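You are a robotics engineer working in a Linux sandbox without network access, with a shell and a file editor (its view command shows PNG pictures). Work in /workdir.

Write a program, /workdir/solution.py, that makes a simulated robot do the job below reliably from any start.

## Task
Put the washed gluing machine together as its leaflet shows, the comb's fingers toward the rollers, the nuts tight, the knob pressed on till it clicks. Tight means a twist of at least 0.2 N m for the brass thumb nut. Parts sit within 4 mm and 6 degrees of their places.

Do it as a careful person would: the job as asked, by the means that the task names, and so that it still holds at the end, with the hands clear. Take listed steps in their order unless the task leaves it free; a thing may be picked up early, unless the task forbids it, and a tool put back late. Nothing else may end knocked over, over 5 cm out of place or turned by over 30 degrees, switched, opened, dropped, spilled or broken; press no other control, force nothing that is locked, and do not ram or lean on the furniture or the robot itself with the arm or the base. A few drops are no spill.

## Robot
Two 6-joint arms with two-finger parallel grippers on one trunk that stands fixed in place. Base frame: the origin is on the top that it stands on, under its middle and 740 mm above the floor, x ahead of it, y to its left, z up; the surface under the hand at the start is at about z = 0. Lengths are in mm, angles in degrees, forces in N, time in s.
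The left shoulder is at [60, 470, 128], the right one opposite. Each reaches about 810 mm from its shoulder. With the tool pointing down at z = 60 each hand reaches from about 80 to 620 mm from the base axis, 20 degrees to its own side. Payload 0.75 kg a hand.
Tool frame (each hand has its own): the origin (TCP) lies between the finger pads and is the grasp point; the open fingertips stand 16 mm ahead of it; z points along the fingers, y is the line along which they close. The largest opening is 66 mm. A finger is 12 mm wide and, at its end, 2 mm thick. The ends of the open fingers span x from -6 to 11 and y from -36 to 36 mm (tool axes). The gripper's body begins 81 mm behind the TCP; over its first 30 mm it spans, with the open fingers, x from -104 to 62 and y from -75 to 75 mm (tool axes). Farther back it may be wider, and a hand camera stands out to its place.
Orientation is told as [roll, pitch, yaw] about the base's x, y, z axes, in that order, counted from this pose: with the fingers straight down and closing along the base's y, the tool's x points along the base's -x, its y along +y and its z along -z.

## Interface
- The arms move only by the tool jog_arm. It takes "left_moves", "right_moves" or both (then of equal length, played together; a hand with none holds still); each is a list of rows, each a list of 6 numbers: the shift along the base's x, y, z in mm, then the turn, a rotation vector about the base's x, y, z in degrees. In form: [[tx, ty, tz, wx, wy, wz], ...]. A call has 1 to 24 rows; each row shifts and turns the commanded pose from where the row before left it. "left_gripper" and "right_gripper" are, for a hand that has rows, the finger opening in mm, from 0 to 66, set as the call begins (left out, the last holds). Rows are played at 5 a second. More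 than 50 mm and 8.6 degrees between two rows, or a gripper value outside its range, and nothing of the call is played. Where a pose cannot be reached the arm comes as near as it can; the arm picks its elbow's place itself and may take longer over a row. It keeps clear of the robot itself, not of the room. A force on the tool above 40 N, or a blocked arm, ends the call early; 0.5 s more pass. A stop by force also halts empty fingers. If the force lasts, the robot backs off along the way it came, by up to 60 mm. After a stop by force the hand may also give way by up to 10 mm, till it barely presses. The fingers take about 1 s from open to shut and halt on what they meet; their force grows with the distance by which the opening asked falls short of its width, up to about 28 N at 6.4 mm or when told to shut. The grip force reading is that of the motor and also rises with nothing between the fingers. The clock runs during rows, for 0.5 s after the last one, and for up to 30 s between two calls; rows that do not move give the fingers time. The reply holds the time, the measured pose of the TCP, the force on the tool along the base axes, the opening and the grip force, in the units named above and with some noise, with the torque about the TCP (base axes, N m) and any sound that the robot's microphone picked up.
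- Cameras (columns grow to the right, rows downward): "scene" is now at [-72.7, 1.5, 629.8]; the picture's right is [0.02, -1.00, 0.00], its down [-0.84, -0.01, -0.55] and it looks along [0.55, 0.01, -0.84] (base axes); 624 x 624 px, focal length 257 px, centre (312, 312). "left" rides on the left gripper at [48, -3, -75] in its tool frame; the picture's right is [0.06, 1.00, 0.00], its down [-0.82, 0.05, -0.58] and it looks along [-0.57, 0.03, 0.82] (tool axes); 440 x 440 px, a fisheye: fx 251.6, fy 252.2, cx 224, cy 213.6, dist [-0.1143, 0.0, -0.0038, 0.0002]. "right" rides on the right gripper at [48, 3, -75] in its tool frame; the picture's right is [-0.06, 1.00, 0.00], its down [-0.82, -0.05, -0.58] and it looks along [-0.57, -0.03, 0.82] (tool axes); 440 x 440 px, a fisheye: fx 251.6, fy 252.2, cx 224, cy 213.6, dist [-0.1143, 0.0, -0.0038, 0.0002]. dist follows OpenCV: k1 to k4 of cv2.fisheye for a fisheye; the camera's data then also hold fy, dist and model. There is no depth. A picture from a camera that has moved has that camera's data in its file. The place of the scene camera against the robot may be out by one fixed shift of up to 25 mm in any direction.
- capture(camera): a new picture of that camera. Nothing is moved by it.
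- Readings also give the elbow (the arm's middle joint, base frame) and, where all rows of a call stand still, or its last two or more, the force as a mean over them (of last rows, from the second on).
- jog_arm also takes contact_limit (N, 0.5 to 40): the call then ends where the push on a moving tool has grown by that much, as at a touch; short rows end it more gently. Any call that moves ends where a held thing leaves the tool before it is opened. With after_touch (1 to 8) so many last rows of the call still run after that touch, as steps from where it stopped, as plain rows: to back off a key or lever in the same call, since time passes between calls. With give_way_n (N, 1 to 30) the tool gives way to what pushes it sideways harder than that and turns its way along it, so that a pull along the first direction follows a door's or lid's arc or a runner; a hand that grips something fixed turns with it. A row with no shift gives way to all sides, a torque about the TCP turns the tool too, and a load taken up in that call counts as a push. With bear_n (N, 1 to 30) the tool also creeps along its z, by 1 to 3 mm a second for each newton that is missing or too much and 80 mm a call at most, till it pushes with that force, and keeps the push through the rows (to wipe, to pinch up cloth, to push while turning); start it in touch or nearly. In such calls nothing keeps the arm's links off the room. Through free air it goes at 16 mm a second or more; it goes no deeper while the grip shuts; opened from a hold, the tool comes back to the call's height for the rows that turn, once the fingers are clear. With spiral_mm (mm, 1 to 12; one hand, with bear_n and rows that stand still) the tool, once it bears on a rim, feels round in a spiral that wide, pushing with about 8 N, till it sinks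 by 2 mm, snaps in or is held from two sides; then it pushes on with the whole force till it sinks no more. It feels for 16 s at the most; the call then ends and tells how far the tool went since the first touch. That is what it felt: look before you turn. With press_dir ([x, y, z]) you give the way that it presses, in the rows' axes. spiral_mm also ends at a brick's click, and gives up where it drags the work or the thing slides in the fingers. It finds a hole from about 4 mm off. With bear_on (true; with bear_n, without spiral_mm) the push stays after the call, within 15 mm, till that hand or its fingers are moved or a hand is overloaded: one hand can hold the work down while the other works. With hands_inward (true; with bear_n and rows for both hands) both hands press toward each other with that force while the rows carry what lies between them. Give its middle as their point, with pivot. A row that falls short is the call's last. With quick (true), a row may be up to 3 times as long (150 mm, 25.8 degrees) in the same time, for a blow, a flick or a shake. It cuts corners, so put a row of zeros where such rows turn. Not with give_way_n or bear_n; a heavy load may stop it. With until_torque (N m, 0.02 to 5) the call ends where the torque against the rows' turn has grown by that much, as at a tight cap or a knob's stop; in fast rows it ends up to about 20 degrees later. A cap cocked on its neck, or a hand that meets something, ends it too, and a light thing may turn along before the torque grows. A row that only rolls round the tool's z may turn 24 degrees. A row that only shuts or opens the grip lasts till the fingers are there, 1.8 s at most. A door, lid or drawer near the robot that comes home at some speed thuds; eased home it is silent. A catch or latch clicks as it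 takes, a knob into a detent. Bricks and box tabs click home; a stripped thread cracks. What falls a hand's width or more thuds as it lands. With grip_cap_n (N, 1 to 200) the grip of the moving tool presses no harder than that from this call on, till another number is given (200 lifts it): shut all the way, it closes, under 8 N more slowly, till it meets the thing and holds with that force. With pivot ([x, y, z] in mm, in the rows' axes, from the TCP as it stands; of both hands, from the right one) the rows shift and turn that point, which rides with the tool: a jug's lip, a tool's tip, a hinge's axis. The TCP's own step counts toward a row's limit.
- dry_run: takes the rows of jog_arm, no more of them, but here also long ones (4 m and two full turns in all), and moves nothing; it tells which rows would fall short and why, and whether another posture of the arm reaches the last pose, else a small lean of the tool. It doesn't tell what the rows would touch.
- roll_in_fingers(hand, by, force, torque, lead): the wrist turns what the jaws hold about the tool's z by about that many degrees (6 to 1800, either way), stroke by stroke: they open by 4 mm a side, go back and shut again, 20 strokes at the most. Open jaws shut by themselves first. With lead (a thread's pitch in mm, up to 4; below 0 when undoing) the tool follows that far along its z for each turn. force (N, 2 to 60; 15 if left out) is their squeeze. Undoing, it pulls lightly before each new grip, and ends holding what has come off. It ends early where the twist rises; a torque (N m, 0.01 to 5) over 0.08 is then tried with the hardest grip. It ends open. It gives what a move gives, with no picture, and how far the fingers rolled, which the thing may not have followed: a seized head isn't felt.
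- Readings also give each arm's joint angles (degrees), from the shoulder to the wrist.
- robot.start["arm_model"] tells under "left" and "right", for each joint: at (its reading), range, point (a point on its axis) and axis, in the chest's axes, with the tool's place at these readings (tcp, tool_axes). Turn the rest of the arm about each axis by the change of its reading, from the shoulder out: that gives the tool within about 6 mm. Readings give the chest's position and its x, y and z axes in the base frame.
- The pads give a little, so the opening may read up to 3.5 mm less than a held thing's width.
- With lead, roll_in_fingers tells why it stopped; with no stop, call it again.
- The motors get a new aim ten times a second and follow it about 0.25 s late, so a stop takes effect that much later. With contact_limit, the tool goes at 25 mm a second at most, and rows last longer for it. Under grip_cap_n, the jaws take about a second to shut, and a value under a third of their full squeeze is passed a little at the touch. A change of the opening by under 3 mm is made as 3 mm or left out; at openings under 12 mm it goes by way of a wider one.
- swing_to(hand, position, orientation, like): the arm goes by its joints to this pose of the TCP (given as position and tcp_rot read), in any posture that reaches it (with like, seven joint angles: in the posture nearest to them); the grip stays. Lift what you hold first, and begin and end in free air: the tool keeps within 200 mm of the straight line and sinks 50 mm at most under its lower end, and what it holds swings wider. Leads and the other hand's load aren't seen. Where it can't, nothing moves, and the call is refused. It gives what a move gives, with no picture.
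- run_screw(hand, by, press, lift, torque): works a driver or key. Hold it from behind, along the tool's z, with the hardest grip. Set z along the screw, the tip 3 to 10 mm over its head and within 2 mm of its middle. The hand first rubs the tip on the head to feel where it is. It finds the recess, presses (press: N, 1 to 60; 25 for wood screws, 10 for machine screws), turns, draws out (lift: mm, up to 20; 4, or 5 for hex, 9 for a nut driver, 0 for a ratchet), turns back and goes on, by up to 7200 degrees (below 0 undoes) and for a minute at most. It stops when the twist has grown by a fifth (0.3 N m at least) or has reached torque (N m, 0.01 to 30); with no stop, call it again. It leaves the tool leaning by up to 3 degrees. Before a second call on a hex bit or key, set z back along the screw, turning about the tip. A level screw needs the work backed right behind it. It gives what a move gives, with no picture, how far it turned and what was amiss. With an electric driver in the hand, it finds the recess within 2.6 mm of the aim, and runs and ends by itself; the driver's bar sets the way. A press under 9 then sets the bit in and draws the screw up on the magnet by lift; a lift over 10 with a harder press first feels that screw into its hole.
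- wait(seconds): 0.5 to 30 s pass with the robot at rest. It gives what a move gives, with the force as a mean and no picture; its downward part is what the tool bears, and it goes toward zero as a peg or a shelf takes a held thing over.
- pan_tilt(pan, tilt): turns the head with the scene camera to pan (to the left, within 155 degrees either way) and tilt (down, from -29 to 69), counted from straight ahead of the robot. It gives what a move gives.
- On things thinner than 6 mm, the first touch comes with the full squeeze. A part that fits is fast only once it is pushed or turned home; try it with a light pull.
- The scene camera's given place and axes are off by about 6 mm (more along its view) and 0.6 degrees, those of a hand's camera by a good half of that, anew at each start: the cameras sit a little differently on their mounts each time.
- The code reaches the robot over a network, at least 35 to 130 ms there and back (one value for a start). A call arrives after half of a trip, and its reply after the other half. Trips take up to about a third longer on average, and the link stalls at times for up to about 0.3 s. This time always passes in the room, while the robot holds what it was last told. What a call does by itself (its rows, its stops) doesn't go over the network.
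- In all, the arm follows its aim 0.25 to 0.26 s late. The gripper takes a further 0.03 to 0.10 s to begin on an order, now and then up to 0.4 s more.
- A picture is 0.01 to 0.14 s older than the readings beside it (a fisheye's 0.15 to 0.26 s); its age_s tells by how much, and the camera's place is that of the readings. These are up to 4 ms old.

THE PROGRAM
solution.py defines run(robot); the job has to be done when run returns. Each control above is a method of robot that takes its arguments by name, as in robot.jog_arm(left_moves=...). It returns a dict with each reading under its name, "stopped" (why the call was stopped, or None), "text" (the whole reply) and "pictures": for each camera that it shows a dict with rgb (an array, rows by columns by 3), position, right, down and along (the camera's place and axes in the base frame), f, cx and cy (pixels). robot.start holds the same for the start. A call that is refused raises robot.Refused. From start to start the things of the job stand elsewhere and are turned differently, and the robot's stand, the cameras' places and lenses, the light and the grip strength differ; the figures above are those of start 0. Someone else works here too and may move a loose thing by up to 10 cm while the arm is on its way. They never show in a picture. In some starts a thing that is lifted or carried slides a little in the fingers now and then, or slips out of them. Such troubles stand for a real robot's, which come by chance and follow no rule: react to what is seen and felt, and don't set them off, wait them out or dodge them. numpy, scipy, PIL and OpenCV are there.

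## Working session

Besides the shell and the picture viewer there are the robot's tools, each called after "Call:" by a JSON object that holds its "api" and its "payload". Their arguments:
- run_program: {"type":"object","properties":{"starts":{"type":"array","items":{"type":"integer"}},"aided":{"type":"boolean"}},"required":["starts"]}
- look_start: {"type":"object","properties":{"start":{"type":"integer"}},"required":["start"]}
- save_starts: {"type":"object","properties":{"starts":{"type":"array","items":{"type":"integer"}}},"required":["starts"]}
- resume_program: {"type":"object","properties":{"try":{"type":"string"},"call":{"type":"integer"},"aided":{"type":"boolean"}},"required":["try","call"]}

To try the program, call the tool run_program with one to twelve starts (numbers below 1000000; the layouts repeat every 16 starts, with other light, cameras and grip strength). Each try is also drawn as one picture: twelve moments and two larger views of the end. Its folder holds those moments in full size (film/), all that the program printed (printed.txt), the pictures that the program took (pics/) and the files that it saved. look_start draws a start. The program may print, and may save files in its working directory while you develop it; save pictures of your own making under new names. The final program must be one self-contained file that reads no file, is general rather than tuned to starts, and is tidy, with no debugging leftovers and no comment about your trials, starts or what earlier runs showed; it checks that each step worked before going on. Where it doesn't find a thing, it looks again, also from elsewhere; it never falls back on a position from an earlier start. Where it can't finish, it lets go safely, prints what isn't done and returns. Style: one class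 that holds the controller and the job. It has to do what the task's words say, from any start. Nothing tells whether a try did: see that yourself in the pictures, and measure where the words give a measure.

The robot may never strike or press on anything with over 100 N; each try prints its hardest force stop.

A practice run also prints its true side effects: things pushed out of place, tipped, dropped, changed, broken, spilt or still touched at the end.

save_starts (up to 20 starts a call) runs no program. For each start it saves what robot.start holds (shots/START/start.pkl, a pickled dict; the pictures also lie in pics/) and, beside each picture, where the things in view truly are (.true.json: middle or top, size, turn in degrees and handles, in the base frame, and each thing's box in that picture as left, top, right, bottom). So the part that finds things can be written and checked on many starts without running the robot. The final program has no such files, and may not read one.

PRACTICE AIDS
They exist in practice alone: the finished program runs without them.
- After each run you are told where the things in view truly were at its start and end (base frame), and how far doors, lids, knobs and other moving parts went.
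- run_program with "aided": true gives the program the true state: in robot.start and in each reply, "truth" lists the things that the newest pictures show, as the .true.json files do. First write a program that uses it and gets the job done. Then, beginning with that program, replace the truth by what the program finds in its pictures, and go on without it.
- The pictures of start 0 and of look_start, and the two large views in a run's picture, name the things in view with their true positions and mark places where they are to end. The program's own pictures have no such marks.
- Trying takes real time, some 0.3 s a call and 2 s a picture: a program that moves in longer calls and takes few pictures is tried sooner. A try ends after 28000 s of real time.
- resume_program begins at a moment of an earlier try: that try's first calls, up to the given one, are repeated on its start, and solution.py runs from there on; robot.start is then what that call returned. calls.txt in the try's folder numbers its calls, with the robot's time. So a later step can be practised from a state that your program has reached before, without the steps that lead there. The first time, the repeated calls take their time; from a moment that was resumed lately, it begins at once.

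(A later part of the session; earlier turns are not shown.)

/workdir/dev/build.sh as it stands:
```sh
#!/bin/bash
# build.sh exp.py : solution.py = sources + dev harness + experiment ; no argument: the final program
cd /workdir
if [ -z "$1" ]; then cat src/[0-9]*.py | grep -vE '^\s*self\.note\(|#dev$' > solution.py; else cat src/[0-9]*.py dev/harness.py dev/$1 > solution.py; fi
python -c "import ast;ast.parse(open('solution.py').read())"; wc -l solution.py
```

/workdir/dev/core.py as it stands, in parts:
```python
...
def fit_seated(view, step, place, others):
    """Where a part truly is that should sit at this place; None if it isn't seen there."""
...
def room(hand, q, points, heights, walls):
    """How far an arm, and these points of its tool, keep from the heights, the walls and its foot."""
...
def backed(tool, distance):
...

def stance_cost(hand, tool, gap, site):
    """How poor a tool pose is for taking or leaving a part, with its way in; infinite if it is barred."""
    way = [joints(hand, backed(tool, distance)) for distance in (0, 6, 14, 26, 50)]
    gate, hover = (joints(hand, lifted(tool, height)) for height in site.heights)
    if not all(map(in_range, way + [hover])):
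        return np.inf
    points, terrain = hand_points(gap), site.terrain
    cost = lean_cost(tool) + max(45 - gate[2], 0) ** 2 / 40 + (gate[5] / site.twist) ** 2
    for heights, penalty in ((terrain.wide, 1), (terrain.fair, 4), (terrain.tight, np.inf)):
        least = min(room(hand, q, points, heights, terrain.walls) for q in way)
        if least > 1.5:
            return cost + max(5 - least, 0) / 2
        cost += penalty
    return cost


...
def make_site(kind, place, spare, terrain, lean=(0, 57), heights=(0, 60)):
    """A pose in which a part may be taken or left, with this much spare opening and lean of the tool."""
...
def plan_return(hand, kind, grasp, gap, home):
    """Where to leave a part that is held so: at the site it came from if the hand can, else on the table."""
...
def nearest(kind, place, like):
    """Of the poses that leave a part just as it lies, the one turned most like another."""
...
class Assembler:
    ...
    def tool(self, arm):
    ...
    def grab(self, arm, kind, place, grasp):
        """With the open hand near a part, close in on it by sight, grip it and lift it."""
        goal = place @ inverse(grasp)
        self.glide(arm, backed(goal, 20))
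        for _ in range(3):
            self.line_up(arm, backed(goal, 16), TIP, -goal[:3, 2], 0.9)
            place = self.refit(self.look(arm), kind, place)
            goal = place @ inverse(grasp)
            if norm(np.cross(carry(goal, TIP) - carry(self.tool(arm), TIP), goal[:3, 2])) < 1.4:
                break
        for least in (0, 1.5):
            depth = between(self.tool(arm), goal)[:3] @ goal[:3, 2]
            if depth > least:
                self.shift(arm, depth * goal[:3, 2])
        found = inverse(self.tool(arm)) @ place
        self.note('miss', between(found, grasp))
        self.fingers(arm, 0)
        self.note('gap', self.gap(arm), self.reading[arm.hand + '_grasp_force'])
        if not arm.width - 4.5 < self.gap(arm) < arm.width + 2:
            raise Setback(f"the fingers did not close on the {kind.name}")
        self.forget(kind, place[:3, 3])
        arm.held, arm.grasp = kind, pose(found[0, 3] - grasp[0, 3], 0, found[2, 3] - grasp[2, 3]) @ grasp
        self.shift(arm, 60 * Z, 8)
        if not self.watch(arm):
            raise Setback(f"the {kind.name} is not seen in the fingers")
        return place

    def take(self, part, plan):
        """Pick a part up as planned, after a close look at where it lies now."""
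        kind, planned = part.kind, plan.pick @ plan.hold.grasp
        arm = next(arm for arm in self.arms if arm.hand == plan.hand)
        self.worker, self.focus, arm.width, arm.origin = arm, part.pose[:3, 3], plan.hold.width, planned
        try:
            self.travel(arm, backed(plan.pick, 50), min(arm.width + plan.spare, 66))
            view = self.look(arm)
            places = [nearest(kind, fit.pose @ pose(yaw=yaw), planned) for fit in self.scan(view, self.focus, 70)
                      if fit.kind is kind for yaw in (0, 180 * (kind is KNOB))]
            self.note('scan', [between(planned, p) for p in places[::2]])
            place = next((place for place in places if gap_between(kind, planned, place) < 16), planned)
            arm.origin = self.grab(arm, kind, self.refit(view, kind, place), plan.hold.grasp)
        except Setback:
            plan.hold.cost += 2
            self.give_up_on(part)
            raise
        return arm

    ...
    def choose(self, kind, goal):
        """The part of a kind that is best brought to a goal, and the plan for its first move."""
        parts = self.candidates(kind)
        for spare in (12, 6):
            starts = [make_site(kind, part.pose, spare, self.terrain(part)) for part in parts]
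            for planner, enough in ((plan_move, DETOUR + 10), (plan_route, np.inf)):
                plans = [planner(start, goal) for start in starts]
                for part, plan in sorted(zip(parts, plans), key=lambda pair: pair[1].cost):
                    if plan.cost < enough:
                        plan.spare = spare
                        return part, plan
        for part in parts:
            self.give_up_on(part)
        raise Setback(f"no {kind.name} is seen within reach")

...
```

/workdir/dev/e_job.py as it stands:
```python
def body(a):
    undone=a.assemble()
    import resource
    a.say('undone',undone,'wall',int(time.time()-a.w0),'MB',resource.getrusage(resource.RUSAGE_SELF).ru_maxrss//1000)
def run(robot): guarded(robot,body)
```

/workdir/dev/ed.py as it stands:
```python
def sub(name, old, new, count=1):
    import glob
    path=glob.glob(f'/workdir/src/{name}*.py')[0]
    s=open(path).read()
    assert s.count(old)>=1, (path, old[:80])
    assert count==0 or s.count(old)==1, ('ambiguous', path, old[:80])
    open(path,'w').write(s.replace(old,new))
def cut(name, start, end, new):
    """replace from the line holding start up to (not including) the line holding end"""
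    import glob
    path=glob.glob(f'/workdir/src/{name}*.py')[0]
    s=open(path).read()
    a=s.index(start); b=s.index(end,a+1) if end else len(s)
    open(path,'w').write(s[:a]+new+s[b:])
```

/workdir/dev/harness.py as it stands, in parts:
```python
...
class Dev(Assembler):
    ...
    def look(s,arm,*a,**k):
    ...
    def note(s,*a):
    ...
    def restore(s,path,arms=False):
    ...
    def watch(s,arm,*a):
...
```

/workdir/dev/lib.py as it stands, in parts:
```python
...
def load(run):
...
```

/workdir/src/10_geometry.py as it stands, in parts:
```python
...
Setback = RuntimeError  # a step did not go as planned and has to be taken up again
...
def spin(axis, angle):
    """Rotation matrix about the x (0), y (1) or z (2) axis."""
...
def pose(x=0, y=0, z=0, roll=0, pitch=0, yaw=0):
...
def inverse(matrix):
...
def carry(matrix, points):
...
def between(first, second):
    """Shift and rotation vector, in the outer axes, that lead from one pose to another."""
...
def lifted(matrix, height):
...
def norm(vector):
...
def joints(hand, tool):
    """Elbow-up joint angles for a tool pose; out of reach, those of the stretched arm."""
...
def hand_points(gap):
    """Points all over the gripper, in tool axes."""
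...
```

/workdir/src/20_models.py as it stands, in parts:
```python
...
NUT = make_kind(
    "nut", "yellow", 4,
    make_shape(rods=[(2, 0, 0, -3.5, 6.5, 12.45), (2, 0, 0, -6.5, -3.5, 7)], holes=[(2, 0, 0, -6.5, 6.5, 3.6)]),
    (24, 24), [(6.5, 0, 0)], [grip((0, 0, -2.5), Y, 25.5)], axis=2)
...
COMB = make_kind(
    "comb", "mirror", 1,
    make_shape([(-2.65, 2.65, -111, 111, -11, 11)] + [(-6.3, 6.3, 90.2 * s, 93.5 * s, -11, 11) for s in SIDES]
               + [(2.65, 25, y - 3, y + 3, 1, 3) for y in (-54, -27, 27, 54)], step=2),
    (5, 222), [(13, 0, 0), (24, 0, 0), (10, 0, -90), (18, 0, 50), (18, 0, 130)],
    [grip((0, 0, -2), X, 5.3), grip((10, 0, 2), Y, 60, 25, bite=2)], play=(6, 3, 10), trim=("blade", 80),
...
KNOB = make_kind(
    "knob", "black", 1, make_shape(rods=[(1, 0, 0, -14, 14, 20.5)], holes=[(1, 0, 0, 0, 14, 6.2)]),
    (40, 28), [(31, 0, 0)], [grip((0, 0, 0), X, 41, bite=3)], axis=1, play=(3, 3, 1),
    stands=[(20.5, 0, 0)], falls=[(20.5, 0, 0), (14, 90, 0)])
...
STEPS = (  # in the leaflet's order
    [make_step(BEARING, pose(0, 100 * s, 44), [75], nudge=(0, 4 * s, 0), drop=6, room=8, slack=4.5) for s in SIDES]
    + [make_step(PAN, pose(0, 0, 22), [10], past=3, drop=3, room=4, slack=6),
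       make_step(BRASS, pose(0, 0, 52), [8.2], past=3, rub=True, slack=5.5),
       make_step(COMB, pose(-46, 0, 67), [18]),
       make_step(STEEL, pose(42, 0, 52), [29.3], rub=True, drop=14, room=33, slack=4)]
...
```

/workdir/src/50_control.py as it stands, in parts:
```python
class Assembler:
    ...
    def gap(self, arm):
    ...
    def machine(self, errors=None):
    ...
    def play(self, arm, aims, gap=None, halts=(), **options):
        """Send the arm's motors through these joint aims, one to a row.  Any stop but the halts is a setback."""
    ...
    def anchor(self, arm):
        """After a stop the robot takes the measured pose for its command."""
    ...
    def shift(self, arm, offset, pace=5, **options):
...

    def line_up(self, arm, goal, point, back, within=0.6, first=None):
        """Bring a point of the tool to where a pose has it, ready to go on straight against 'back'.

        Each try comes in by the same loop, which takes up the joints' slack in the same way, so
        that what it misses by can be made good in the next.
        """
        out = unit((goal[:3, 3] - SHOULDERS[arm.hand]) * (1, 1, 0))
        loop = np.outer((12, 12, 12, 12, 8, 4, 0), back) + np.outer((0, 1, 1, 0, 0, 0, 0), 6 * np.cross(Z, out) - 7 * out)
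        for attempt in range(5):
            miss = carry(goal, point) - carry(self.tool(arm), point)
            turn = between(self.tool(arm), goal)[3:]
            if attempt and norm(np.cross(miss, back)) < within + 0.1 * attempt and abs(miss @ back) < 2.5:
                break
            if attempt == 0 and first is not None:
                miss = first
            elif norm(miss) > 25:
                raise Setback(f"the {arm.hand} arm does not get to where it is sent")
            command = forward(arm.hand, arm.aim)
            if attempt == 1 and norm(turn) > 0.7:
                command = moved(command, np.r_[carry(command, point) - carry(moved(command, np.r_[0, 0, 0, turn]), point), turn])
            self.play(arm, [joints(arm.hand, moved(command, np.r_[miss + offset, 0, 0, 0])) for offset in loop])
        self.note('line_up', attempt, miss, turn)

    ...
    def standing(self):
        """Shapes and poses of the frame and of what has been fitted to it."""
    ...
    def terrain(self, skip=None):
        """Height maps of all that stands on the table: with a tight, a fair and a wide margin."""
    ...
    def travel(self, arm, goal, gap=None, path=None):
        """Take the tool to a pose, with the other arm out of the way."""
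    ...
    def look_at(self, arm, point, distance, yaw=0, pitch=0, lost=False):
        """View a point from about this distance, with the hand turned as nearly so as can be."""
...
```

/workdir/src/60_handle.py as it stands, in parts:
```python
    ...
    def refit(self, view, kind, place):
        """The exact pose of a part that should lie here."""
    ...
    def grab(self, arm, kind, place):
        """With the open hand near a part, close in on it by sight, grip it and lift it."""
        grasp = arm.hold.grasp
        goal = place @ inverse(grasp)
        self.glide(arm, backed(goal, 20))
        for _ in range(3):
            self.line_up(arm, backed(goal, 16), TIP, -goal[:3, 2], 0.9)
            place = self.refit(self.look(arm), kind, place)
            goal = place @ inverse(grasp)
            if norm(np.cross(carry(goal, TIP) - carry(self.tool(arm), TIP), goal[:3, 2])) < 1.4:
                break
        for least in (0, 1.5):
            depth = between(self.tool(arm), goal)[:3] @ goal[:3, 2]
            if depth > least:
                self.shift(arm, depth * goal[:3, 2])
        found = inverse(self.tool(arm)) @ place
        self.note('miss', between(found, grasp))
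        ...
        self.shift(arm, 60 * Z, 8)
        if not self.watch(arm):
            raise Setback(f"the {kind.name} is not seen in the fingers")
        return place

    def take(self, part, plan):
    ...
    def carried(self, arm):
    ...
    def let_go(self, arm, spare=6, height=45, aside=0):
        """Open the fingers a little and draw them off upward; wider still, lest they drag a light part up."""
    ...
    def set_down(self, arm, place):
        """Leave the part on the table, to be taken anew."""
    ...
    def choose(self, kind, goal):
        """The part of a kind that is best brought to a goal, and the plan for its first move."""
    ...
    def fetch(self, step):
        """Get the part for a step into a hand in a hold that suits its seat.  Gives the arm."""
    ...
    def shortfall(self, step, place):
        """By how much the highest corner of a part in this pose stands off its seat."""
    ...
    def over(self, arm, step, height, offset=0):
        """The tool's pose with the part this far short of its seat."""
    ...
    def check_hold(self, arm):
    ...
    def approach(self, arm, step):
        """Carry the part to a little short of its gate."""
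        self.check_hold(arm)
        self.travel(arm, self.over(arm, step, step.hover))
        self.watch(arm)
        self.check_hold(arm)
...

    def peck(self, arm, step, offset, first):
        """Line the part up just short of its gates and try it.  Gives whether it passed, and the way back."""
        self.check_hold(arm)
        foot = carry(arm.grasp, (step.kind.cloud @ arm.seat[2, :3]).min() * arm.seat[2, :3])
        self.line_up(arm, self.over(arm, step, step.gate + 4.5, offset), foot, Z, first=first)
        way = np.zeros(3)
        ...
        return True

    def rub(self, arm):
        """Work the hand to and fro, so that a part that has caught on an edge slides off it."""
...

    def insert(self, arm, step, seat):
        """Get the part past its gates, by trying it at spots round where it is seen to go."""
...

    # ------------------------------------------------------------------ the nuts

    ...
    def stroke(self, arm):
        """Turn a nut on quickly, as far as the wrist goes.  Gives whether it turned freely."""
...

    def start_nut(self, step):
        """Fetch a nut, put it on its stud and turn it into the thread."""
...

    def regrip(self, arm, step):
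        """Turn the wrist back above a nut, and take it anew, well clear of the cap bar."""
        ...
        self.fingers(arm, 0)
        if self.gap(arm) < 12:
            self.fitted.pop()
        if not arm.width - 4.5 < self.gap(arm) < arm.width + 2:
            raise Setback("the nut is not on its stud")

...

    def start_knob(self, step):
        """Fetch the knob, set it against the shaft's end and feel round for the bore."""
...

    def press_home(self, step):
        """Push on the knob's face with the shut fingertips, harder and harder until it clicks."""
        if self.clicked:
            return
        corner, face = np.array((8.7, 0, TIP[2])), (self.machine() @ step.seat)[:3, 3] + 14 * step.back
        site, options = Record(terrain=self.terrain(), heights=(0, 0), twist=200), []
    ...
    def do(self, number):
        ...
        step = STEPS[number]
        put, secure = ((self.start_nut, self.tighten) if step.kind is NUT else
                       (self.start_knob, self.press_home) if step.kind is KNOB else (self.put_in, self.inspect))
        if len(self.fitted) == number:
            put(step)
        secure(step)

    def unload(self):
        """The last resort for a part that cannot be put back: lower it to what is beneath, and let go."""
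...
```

```bash
cd /workdir/dev; python - <<'EOF'
from ed import *
sub('60','''    def peck(self, arm, step, offset, first):
        """Line the part up just short of its gates and try it.  Gives whether it passed, and the way back."""''','''    def peck(self, arm, step, offset):
        """Line the part up just short of its gates and try it.  Gives whether it passed."""''')
sub('60','foot, Z, first=first)','foot, Z)')
sub('50','within=0.6, first=None):','within=0.6):')
sub('50','''            if attempt == 0 and first is not None:
                miss = first
            elif norm(miss) > 25:''','''            if norm(miss) > 25:''')
cut('60','    def insert(','    # ------------------------------------------------------------------ the nuts','''    def insert(self, arm, step):
        """Get the part past its gates, by trying it at spots round where it is seen to go."""
        for k in range(14):
            if self.peck(arm, step, 0.55 * math.sqrt(max(k - 1, 0)) * spin(2, 137.5 * k) @ Y):
                return
        raise Setback(f"the {step.kind.name} does not go in")

    def lower(self, arm, step):
        """Bring the part home from its gate."""
        for attempt in range(4):
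            short = self.shortfall(step, self.carried(arm)) - step.drop
            if short < step.slack + min(attempt, 2):
                return
            if attempt < 2:
                self.shift(arm, -Z * (short + (0 if step.drop else 2)), 6)
            elif attempt == 2:
                self.rub(arm)
            self.watch(arm)
            self.note('LOW', between(self.machine() @ arm.seat, self.carried(arm)), 'short', self.shortfall(step, self.carried(arm)), self.reading[arm.hand + '_contact_force'])
        raise Setback(f"the {step.kind.name} does not go home")

    def put_in(self, arm, step):
        """Leave a part in its seat."""
        self.insert(arm, step)
        self.lower(arm, step)
        if step.nudge.any():
            self.shift(arm, step.nudge)
        self.let_go(arm, aside=-0.7 * step.nudge)

    def mount(self, arm, step):
        """Bring the held part to its seat.  If it leaves the hand there, it counts as on until it is looked at."""
        self.approach(arm, step)
        try:
            (self.start_nut if step.kind is NUT else self.start_knob if step.kind is KNOB else self.put_in)(arm, step)
        finally:
            self.fitted += [step] * (arm.held is None)

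    def locate(self, step, good):
        """The pose of the last part, from up to three sides until it looks good.  It may not be there at all."""
        arm, found = self.worker, None
        stances = [None] * (max(step.kind.plan) < 100) + [(210, 0, -15), (170, 60, -25), (170, -60, -25)]
        for stance in stances[:3]:
            view = self.look_at(arm, (self.machine() @ step.seat)[:3, 3], *stance) if stance else self.look(arm)
            place = self.machine() @ arm.seat
            if view and (seen := fit_seated(view, step, place, self.standing()[:-1])) is not None:
                found = seen
                self.note('CHECK', between(place, seen), self.shortfall(step, seen))
                if good(seen):
                    break
        if found is None:
            self.fitted.pop()
            self.fallen.add(step.kind.name)
            raise Setback(f"the {step.kind.name} is not seen in its place")
        return found

    def inspect(self, step):
        """See that the last part sits well in its place; if not, take it out and put it in again."""
        def good(place):
            miss = between(self.machine() @ arm.seat, place)
            return norm(miss[:2]) < 3.5 and norm(miss[3:]) < 5 and -4 < self.shortfall(step, place) < 4

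        arm = self.worker
        if good(found := self.locate(step, good)):
            return
        self.fitted.pop()
        try:
            self.travel(arm, backed(found @ inverse(arm.hold.grasp), 50), min(arm.width + 8, 66))
            self.grab(arm, step.kind, self.refit(self.look(arm), step.kind, found))
        finally:
            self.fitted += [step] * (arm.held is None)
        self.mount(arm, step)
        raise Setback(f"the {step.kind.name} sat badly and was put in anew")

''')
cut('60','    def start_nut(','    def regrip(','''    def start_nut(self, arm, step):
        """Put a nut on its stud and turn it into the thread."""
        self.insert(arm, step)
        arm.held = None
        self.stroke(arm)
        self.let_go(arm, 16, 18)

''')
cut('60','    def start_knob(','    def press_home(','''    def start_knob(self, arm, step):
        """Set the knob against the shaft's end and feel round for the bore."""
        self.clicked = False
        for k in range(5):
            self.check_hold(arm)
            offset = spin(1, 90 * k) @ Z * 1.5 * (k > 0)
            self.line_up(arm, self.over(arm, step, step.gate + 3, offset), carry(arm.grasp, 14 * Y), step.back)
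            self.play(arm, [arm.aim] * 3, halts=("",), bear_n=12, spiral_mm=4, press_dir=(-step.back).tolist())
            self.anchor(arm)
            self.watch(arm)
            miss = between(self.machine() @ arm.seat, self.carried(arm))[:3]
            self.note('FEEL', miss)
            if miss @ step.back < step.gate - 5 and norm(np.cross(miss, step.back)) < 4:
                return self.let_go(arm)
            self.shift(arm, step.back * (step.gate + 12 - miss @ step.back))
            self.watch(arm)
        raise Setback("the knob does not go on the shaft")

''')
sub('60','''        if self.clicked:
            return
        corner''','''        self.locate(step, lambda place: True)
        if self.clicked:
            return
        corner''')
sub('60','''                self.watch(arm)
                self.set_down(arm, arm.origin)
''','''                self.watch(arm)
                home = make_site(arm.held, arm.origin, 6, self.terrain())
                self.set_down(arm, plan_return(arm.hand, arm.held, arm.grasp, arm.width + 6, home))
''')
cut('60','''        put, secure = ''','    def unload(','''        if len(self.fitted) == number:
            self.mount(self.fetch(step), step)
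        (self.tighten if step.kind is NUT else self.press_home if step.kind is KNOB else self.inspect)(step)

''')
sub('60','''        if self.gap(arm) < 12:
            self.fitted.pop()
''','''        if self.gap(arm) < 12:
            self.fitted.pop()
            self.fallen.add(NUT.name)
''')
sub('60','''        """Carry the part to a little short of its gate."""
        self.check_hold(arm)
''','''        """Carry the part to a little short of its gate."""
        self.check_hold(arm)
        self.focus = (self.machine() @ step.seat)[:3, 3]
''')
EOF
cat > t_plan5.py <<'EOF'
from lib import *
exec(open('/workdir/dev/harness.py').read())
for ck in sys.argv[1:]:
    a=Dev.__new__(Dev); a.arms=[Record(),Record()]; a.restore(ck); a.note=lambda *x:None
    step=STEPS[len(a.fitted)]; kind=step.kind
    for rep in range(4):
        t0=time.time()
        heights = (np.array((step.gate + 10, step.hover)) - step.room) * step.back[2]
        goal = make_site(kind, lifted(a.machine() @ step.seat, step.room), 5, a.terrain(), step.lean, heights)
        p,pl=a.choose(kind,goal)
        print(ck[-20:],kind.name,p.pose[:3,3].round(),p.pose[2,:3].round(2),'%.1f'%pl.cost,pl.hand,pl.hold.width,'direct' if pl.end is goal else pl.place[:3,3].round(),pl.pick[:3,2].round(1),(pl.place@inverse(pl.hold.grasp))[:3,2].round(1),'%.1fs'%(time.time()-t0))
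        if pl.end is goal: break
        p.pose=pl.place
EOF
python t_plan5.py ../runs/036_start32/ck4.pkl ../runs/036_start45/ck4.pkl ../runs/036_start35/ck{3,4,5}.pkl ../runs/036_start42/ck{3,5,8,11,12}.pkl
```

```text
/036_start32/ck4.pkl comb [475.00 242.00  12.00] [ 1.00 -0.05  0.04] 25.3 left 60 [100.00 260.00   6.00] [ 0.00  0.10 -1.00] [-0.00  0.00 -1.00] 0.9s
/036_start32/ck4.pkl comb [100.00 260.00   6.00] [1.00 0.00 0.00] 58.1 left 60 [150.00 150.00  11.00] [-0.60  0.40 -0.70] [-0.60 -0.40 -0.70] 0.5s
/036_start32/ck4.pkl comb [150.00 150.00  11.00] [-0.00  0.00  1.00] 1.0 left 5.3 direct [-0.00 -0.00 -1.00] [ 0.00  0.00 -1.00] 0.2sTraceback (most recent call last):
  File "/workdir/dev/t_plan5.py", line 10, in <module>
    p,pl=a.choose(kind,goal)
         ~~~~~~~~^^^^^^^^^^^
  File "/workdir/dev/core.py", line 1542, in choose
    raise Setback(f"no {kind.name} is seen within reach")
RuntimeError: no comb is seen within reach
```

```bash
cd /workdir/dev; sed -i 's#036_start32/ck4.pkl#036_start45/ck4.pkl#' t_plan4.py; python t_plan4.py | cut -c1-170 | head -50;  python t_plan5.py ../runs/036_start35/ck{3,4,5}.pkl ../runs/036_start42/ck{3,5,8,11,12}.pkl
```

```text
[[  0.73   0.19   0.66 476.92]
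 [ -0.14   0.98  -0.13 387.31]
 [ -0.67   0.00   0.74  12.33]
 [  0.00   0.00   0.00   1.00]]
0 5.3 along [ 0.00  0.00 -1.00] z [-0.66  0.13 -0.74] cost inf [-11.00  66.00  40.00  -1.00 117.00  89.00] h 7 wall 57 room 7
1 5.3 along [ 0.00  0.16 -0.99] z [-0.62  0.28 -0.73] cost inf [-15.00  66.00  40.00   7.00 116.00  90.00] h 7 wall 37 room 7
2 5.3 along [ 0.00  0.31 -0.95] z [-0.57  0.42 -0.71] cost inf [-18.00  65.00  42.00  14.00 116.00  91.00] h 6 wall 23 room 6
3 5.3 along [ 0.00  0.45 -0.89] z [-0.50  0.56 -0.66] cost inf [-22.00  65.00  44.00  22.00 114.00  91.00] h 6 wall 6 room -4
4 5.3 along [ 0.00  0.59 -0.81] z [-0.42  0.68 -0.60] cost inf [-25.00  65.00  47.00  29.00 113.00  90.00] h 5 wall -21 room -31
21 5.3 along [ 0.00 -0.59 -0.81] z [-0.64 -0.48 -0.60] cost inf [  2.00  65.00  47.00 -30.00 112.00  88.00] h 5 wall -12 room -22
22 5.3 along [ 0.00 -0.45 -0.89] z [-0.67 -0.33 -0.66] cost inf [ -1.00  65.00  44.00 -23.00 114.00  88.00] h 6 wall 18 room 6
23 5.3 along [ 0.00 -0.31 -0.95] z [-0.68 -0.18 -0.71] cost inf [ -5.00  65.00  42.00 -15.00 115.00  88.00] h 6 wall 53 room 6
24 5.3 along [ 0.00 -0.16 -0.99] z [-0.68 -0.03 -0.73] cost inf [ -8.00  66.00  40.00  -8.00 116.00  88.00] h 7 wall 79 room 7
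25 5.3 along [ 0.00  0.00 -1.00] z [-0.66  0.13 -0.74] cost inf [-11.00  66.00  40.00   0.00 117.00 -90.00] h 7 wall 56 room 7
26 5.3 along [ 0.00  0.16 -0.99] z [-0.62  0.28 -0.73] cost inf [-14.00  66.00  40.00   8.00 116.00 -89.00] h 7 wall 76 room 7
27 5.3 along [ 0.00  0.31 -0.95] z [-0.57  0.42 -0.71] cost inf [-17.00  66.00  41.00  15.00 116.00 -89.00] h 6 wall 44 room 6
28 5.3 along [ 0.00  0.45 -0.89] z [-0.50  0.56 -0.66] cost inf [-21.00  65.00  44.00  22.00 115.00 -88.00] h 6 wall 13 room 3
29 5.3 along [ 0.00  0.59 -0.81] z [-0.42  0.68 -0.60] cost inf [-24.00  65.00  47.00  29.00 113.00 -89.00] h 5 wall -15 room -25
46 5.3 along [ 0.00 -0.59 -0.81] z [-0.64 -0.48 -0.60] cost inf [  2.00  65.00  48.00 -29.00 112.00 -91.00] h 5 wall -17 room -27
47 5.3 along [ 0.00 -0.45 -0.89] z [-0.67 -0.33 -0.66] cost inf [ -1.00  65.00  45.00 -22.00 114.00 -91.00] h 6 wall 11 room 1
48 5.3 along [ 0.00 -0.31 -0.95] z [-0.68 -0.18 -0.71] cost inf [ -4.00  65.00  42.00 -15.00 115.00 -91.00] h 6 wall 41 room 6
49 5.3 along [ 0.00 -0.16 -0.99] z [-0.68 -0.03 -0.73] cost inf [ -7.00  65.00  41.00  -7.00 116.00 -91.00] h 7 wall 39 room 7
50 60 along [ 0.00  0.00 -1.00] z [-0.66  0.13 -0.74] cost inf [-11.00  70.00  33.00  -0.00 119.00  -0.00] h 6 wall 69 room 6
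51 60 along [-0.16  0.00 -0.99] z [-0.76  0.15 -0.63] cost inf [-11.00  82.00  13.00  -0.00 136.00  -0.00] h -5 wall 47 room -5
70 60 along [-0.16  0.00 -0.99] z [-0.76  0.15 -0.63] cost inf [-11.00  79.00  19.00  -0.00 133.00 180.00] h 5 wall 52 room 5
/036_start35/ck3.pkl brass roller [162.00 219.00  36.00] [0.00 0.00 1.00] 0.8 left 52 direct [ 0.00 -0.10 -1.00] [ 0.00 -0.20 -1.00] 0.2s
/036_start35/ck4.pkl comb [404.00 224.00   7.00] [ 1.00 -0.00 -0.02] 58.3 left 60 [ 140.00 -200.00   11.00] [-0.70 -0.30 -0.70] [-0.00 -0.70 -0.70] 0.7s
/036_start35/ck4.pkl comb [ 140.00 -200.00   11.00] [-0.00  0.00  1.00] 1.3 right 5.3 direct [-0.00  0.00 -1.00] [ 0.00  0.00 -1.00] 0.2s
/036_start35/ck5.pkl steel roller [288.00 258.00  26.00] [-0.00  0.01  1.00] 5.0 left 30 direct [ 0.10 -0.30 -1.00] [ 0.00 -0.30 -1.00] 0.4s
/036_start42/ck3.pkl brass roller [153.00 189.00  38.00] [-0.00 -0.00  1.00] 19.5 right 52 direct [-0.00  0.60 -0.80] [-0.00  0.60 -0.80] 0.7s
/036_start42/ck5.pkl steel roller [283.00 194.00  23.00] [-0.00 -0.00  1.00] 22.2 left 30 direct [-0.00  0.60 -0.80] [ 0.00 -0.60 -0.80] 1.0s
/036_start42/ck8.pkl rubber roller [222.00 192.00  26.00] [0.00 0.00 1.00] 12.2 right 32 direct [-0.00  0.60 -0.80] [ 0.00 -0.60 -0.80] 0.5s
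036_start42/ck11.pkl cap bar [ 403.00 -327.00    5.00] [ 0.00 -0.01  1.00] 0.6 right 18 direct [ 0.00 -0.00 -1.00] [ 0.00  0.00 -1.00] 0.3s
036_start42/ck12.pkl cap bar [ 316.00 -549.00    6.00] [-0.00 -0.01  1.00] 0.6 right 18 direct [ 0.00  0.00 -1.00] [-0.00 -0.00 -1.00] 0.2s
```

View /tmp/a.png

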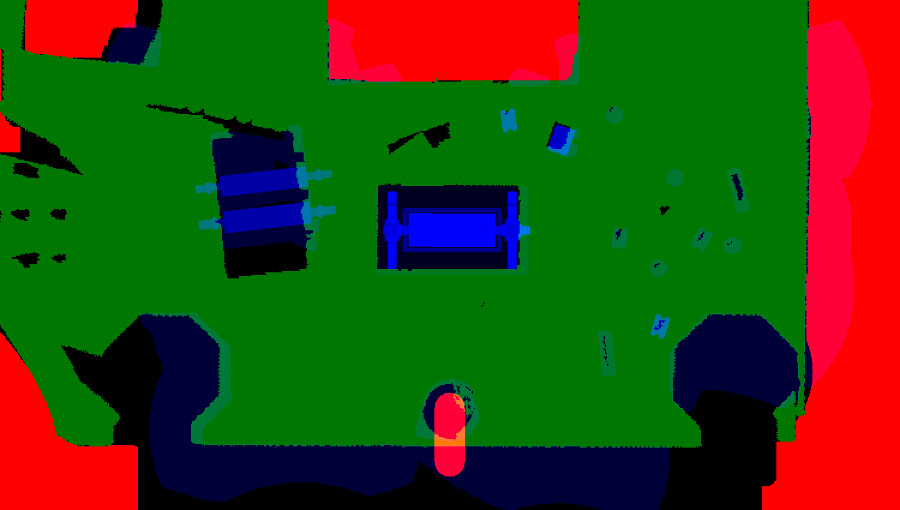

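```bash
cd /workdir/dev; cat > t_plan6.py <<'EOF'
from lib import *
exec(open('/workdir/dev/harness.py').read())
a=Dev.__new__(Dev); a.arms=[Record(),Record()]; a.restore('/workdir/runs/036_start45/ck4.pkl')
p=max((p for p in a.loose if p.kind is COMB),key=lambda p:p.quality)
T=a.terrain(p); start=make_site(COMB,p.pose,12,T)
for k in (0,24,25,50):
    t=start.tools[k][0]
    for tt in (t,backed(t,26),backed(t,50),lifted(t,60)): print(k,joints('left',tt).round(),'%.0f'%room('left',joints('left',tt),hand_points(17),T.tight,T.walls))
S=pickle.load(open(glob.glob('/workdir/shots/*/start.pkl')[0],'rb'))
print([j['range'] for j in S['arm_model']['left']['joints']] if 'joints' in S['arm_model']['left'] else S['arm_model']['left'])
EOF
python t_plan6.py | cut -c1-400; python v.py 036_start45 "[62,63,64,66]" 1.6 4 "(0,330,0,440)"
```

```text
0 [-11.00  66.00  40.00  -1.00 117.00  89.00] 7
0 [-11.00  70.00  27.00  -1.00 125.00  89.00] 27
0 [-11.00  82.00   0.00  -1.00 140.00  89.00] 41
0 [-11.00  62.00  35.00  -1.00 125.00  89.00] 47
24 [ -8.00  66.00  40.00  -8.00 116.00  88.00] 7
24 [ -8.00  70.00  28.00  -8.00 124.00  87.00] 26
24 [ -7.00  82.00   1.00 -10.00 139.00  85.00] 35
24 [ -8.00  62.00  36.00  -9.00 124.00  87.00] 67
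25 [-11.00  66.00  40.00   0.00 117.00 -90.00] 7
25 [-11.00  70.00  27.00   0.00 125.00 -90.00] 27
25 [-11.00  82.00   0.00   0.00 140.00 -90.00] 40
25 [-11.00  62.00  35.00   0.00 125.00 -90.00] 46
50 [-11.00  70.00  33.00  -0.00 119.00  -0.00] 6
50 [-11.00  76.00  17.00  -0.00 129.00  -0.00] 25
50 [-11.00  83.00   0.00  -0.00 139.00  -1.00] 37
50 [-11.00  66.00  28.00  -0.00 127.00  -0.00] 59
{'at': [-0.07, -19.66, 0.0, 93.55, 0.02, 107.15, -0.35], 'range': [[-175.0, 175.0], [-104.0, 70.0], [0.0, 0.0], [2.0, 178.0], [-175.0, 175.0], [-105.0, 126.0], [-175.0, 175.0]], 'point': [[60.0, 470.0, -48.0], [60.0, 470.0, 0.0], [60.0, 470.0, 0.0], [15.2, 469.9, 302.6], [207.3, 470.2, 358.1], [303.4, 470.3, 385.8], [301.5, 470.2, 281.1]], 'axis': [[0.0, 0.0, -1.0], [-0.0011, 1.0, 0.0], [0.0, 0.0,
```

View /tmp/a.png

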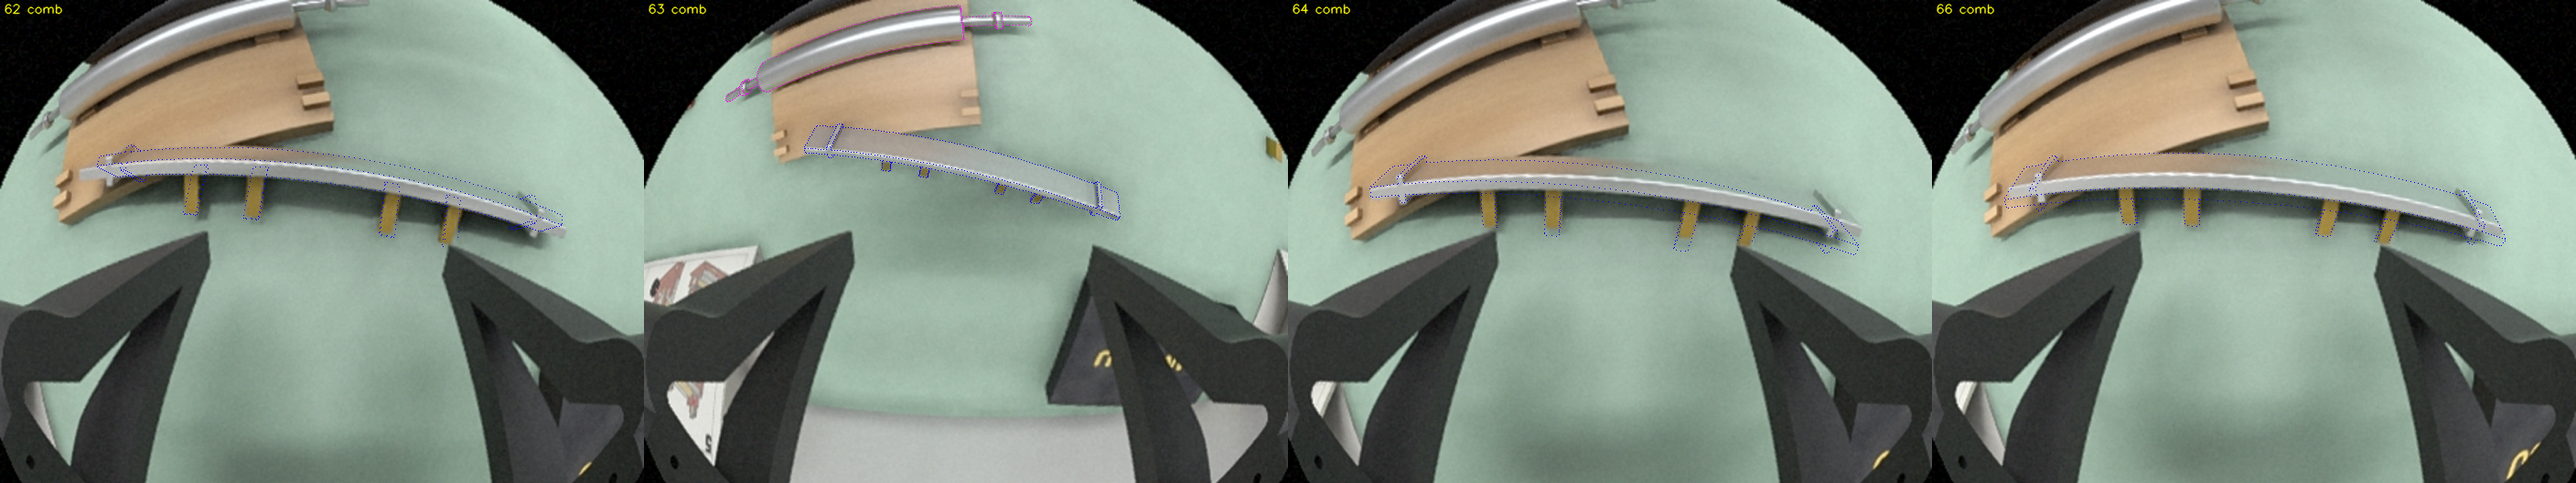

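```bash
cd /workdir/dev; python - <<'EOF'
from ed import *
sub('45','''def stance_cost(''','''def righted(kind, place):
    """The pose in which a part is gripped: the closing fingers turn a leaning comb part way upright."""
    lean = math.degrees(math.atan2(-place[2, 0], place[2, 2]))
    if kind is not COMB or abs(lean) > 65:
        return place
    return place @ pose(z=4, pitch=-np.clip(lean, -22, 22)) @ pose(z=-4)


def stance_cost(''')
sub('60','make_site(kind, part.pose, spare, self.terrain(part))','make_site(kind, righted(kind, part.pose), spare, self.terrain(part))')
sub('60','''        kind, planned = part.kind, plan.pick @ plan.hold.grasp
''','''        kind, planned = part.kind, nearest(part.kind, part.pose, plan.pick @ plan.hold.grasp)
''')
sub('60','''        goal = place @ inverse(grasp)
        self.glide''','''        goal = righted(kind, place) @ inverse(grasp)
        self.glide''')
sub('60','''            goal = place @ inverse(grasp)
''','''            goal = righted(kind, place) @ inverse(grasp)
''')
sub('60','found = inverse(self.tool(arm)) @ place','found = inverse(self.tool(arm)) @ goal @ grasp')
EOF
python t_plan5.py ../runs/036_start45/ck4.pkl ../runs/036_start42/ck4.pkl; python -m pyflakes core.py 2>/dev/null | head; cd ..; dev/build.sh e_job.py
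```

```text
/036_start45/ck4.pkl comb [477.00 387.00  12.00] [-0.67  0.00  0.74] 8.7 left 5.3 direct [-0.30  0.10 -0.90] [ 0.00  0.00 -1.00] 0.3s
/036_start42/ck4.pkl comb [398.00 237.00  13.00] [0.07 0.01 1.00] 14.4 left 5.3 direct [ 0.20 -0.40 -0.90] [ 0.00 -0.50 -0.90] 0.2s
2010 solution.py
```

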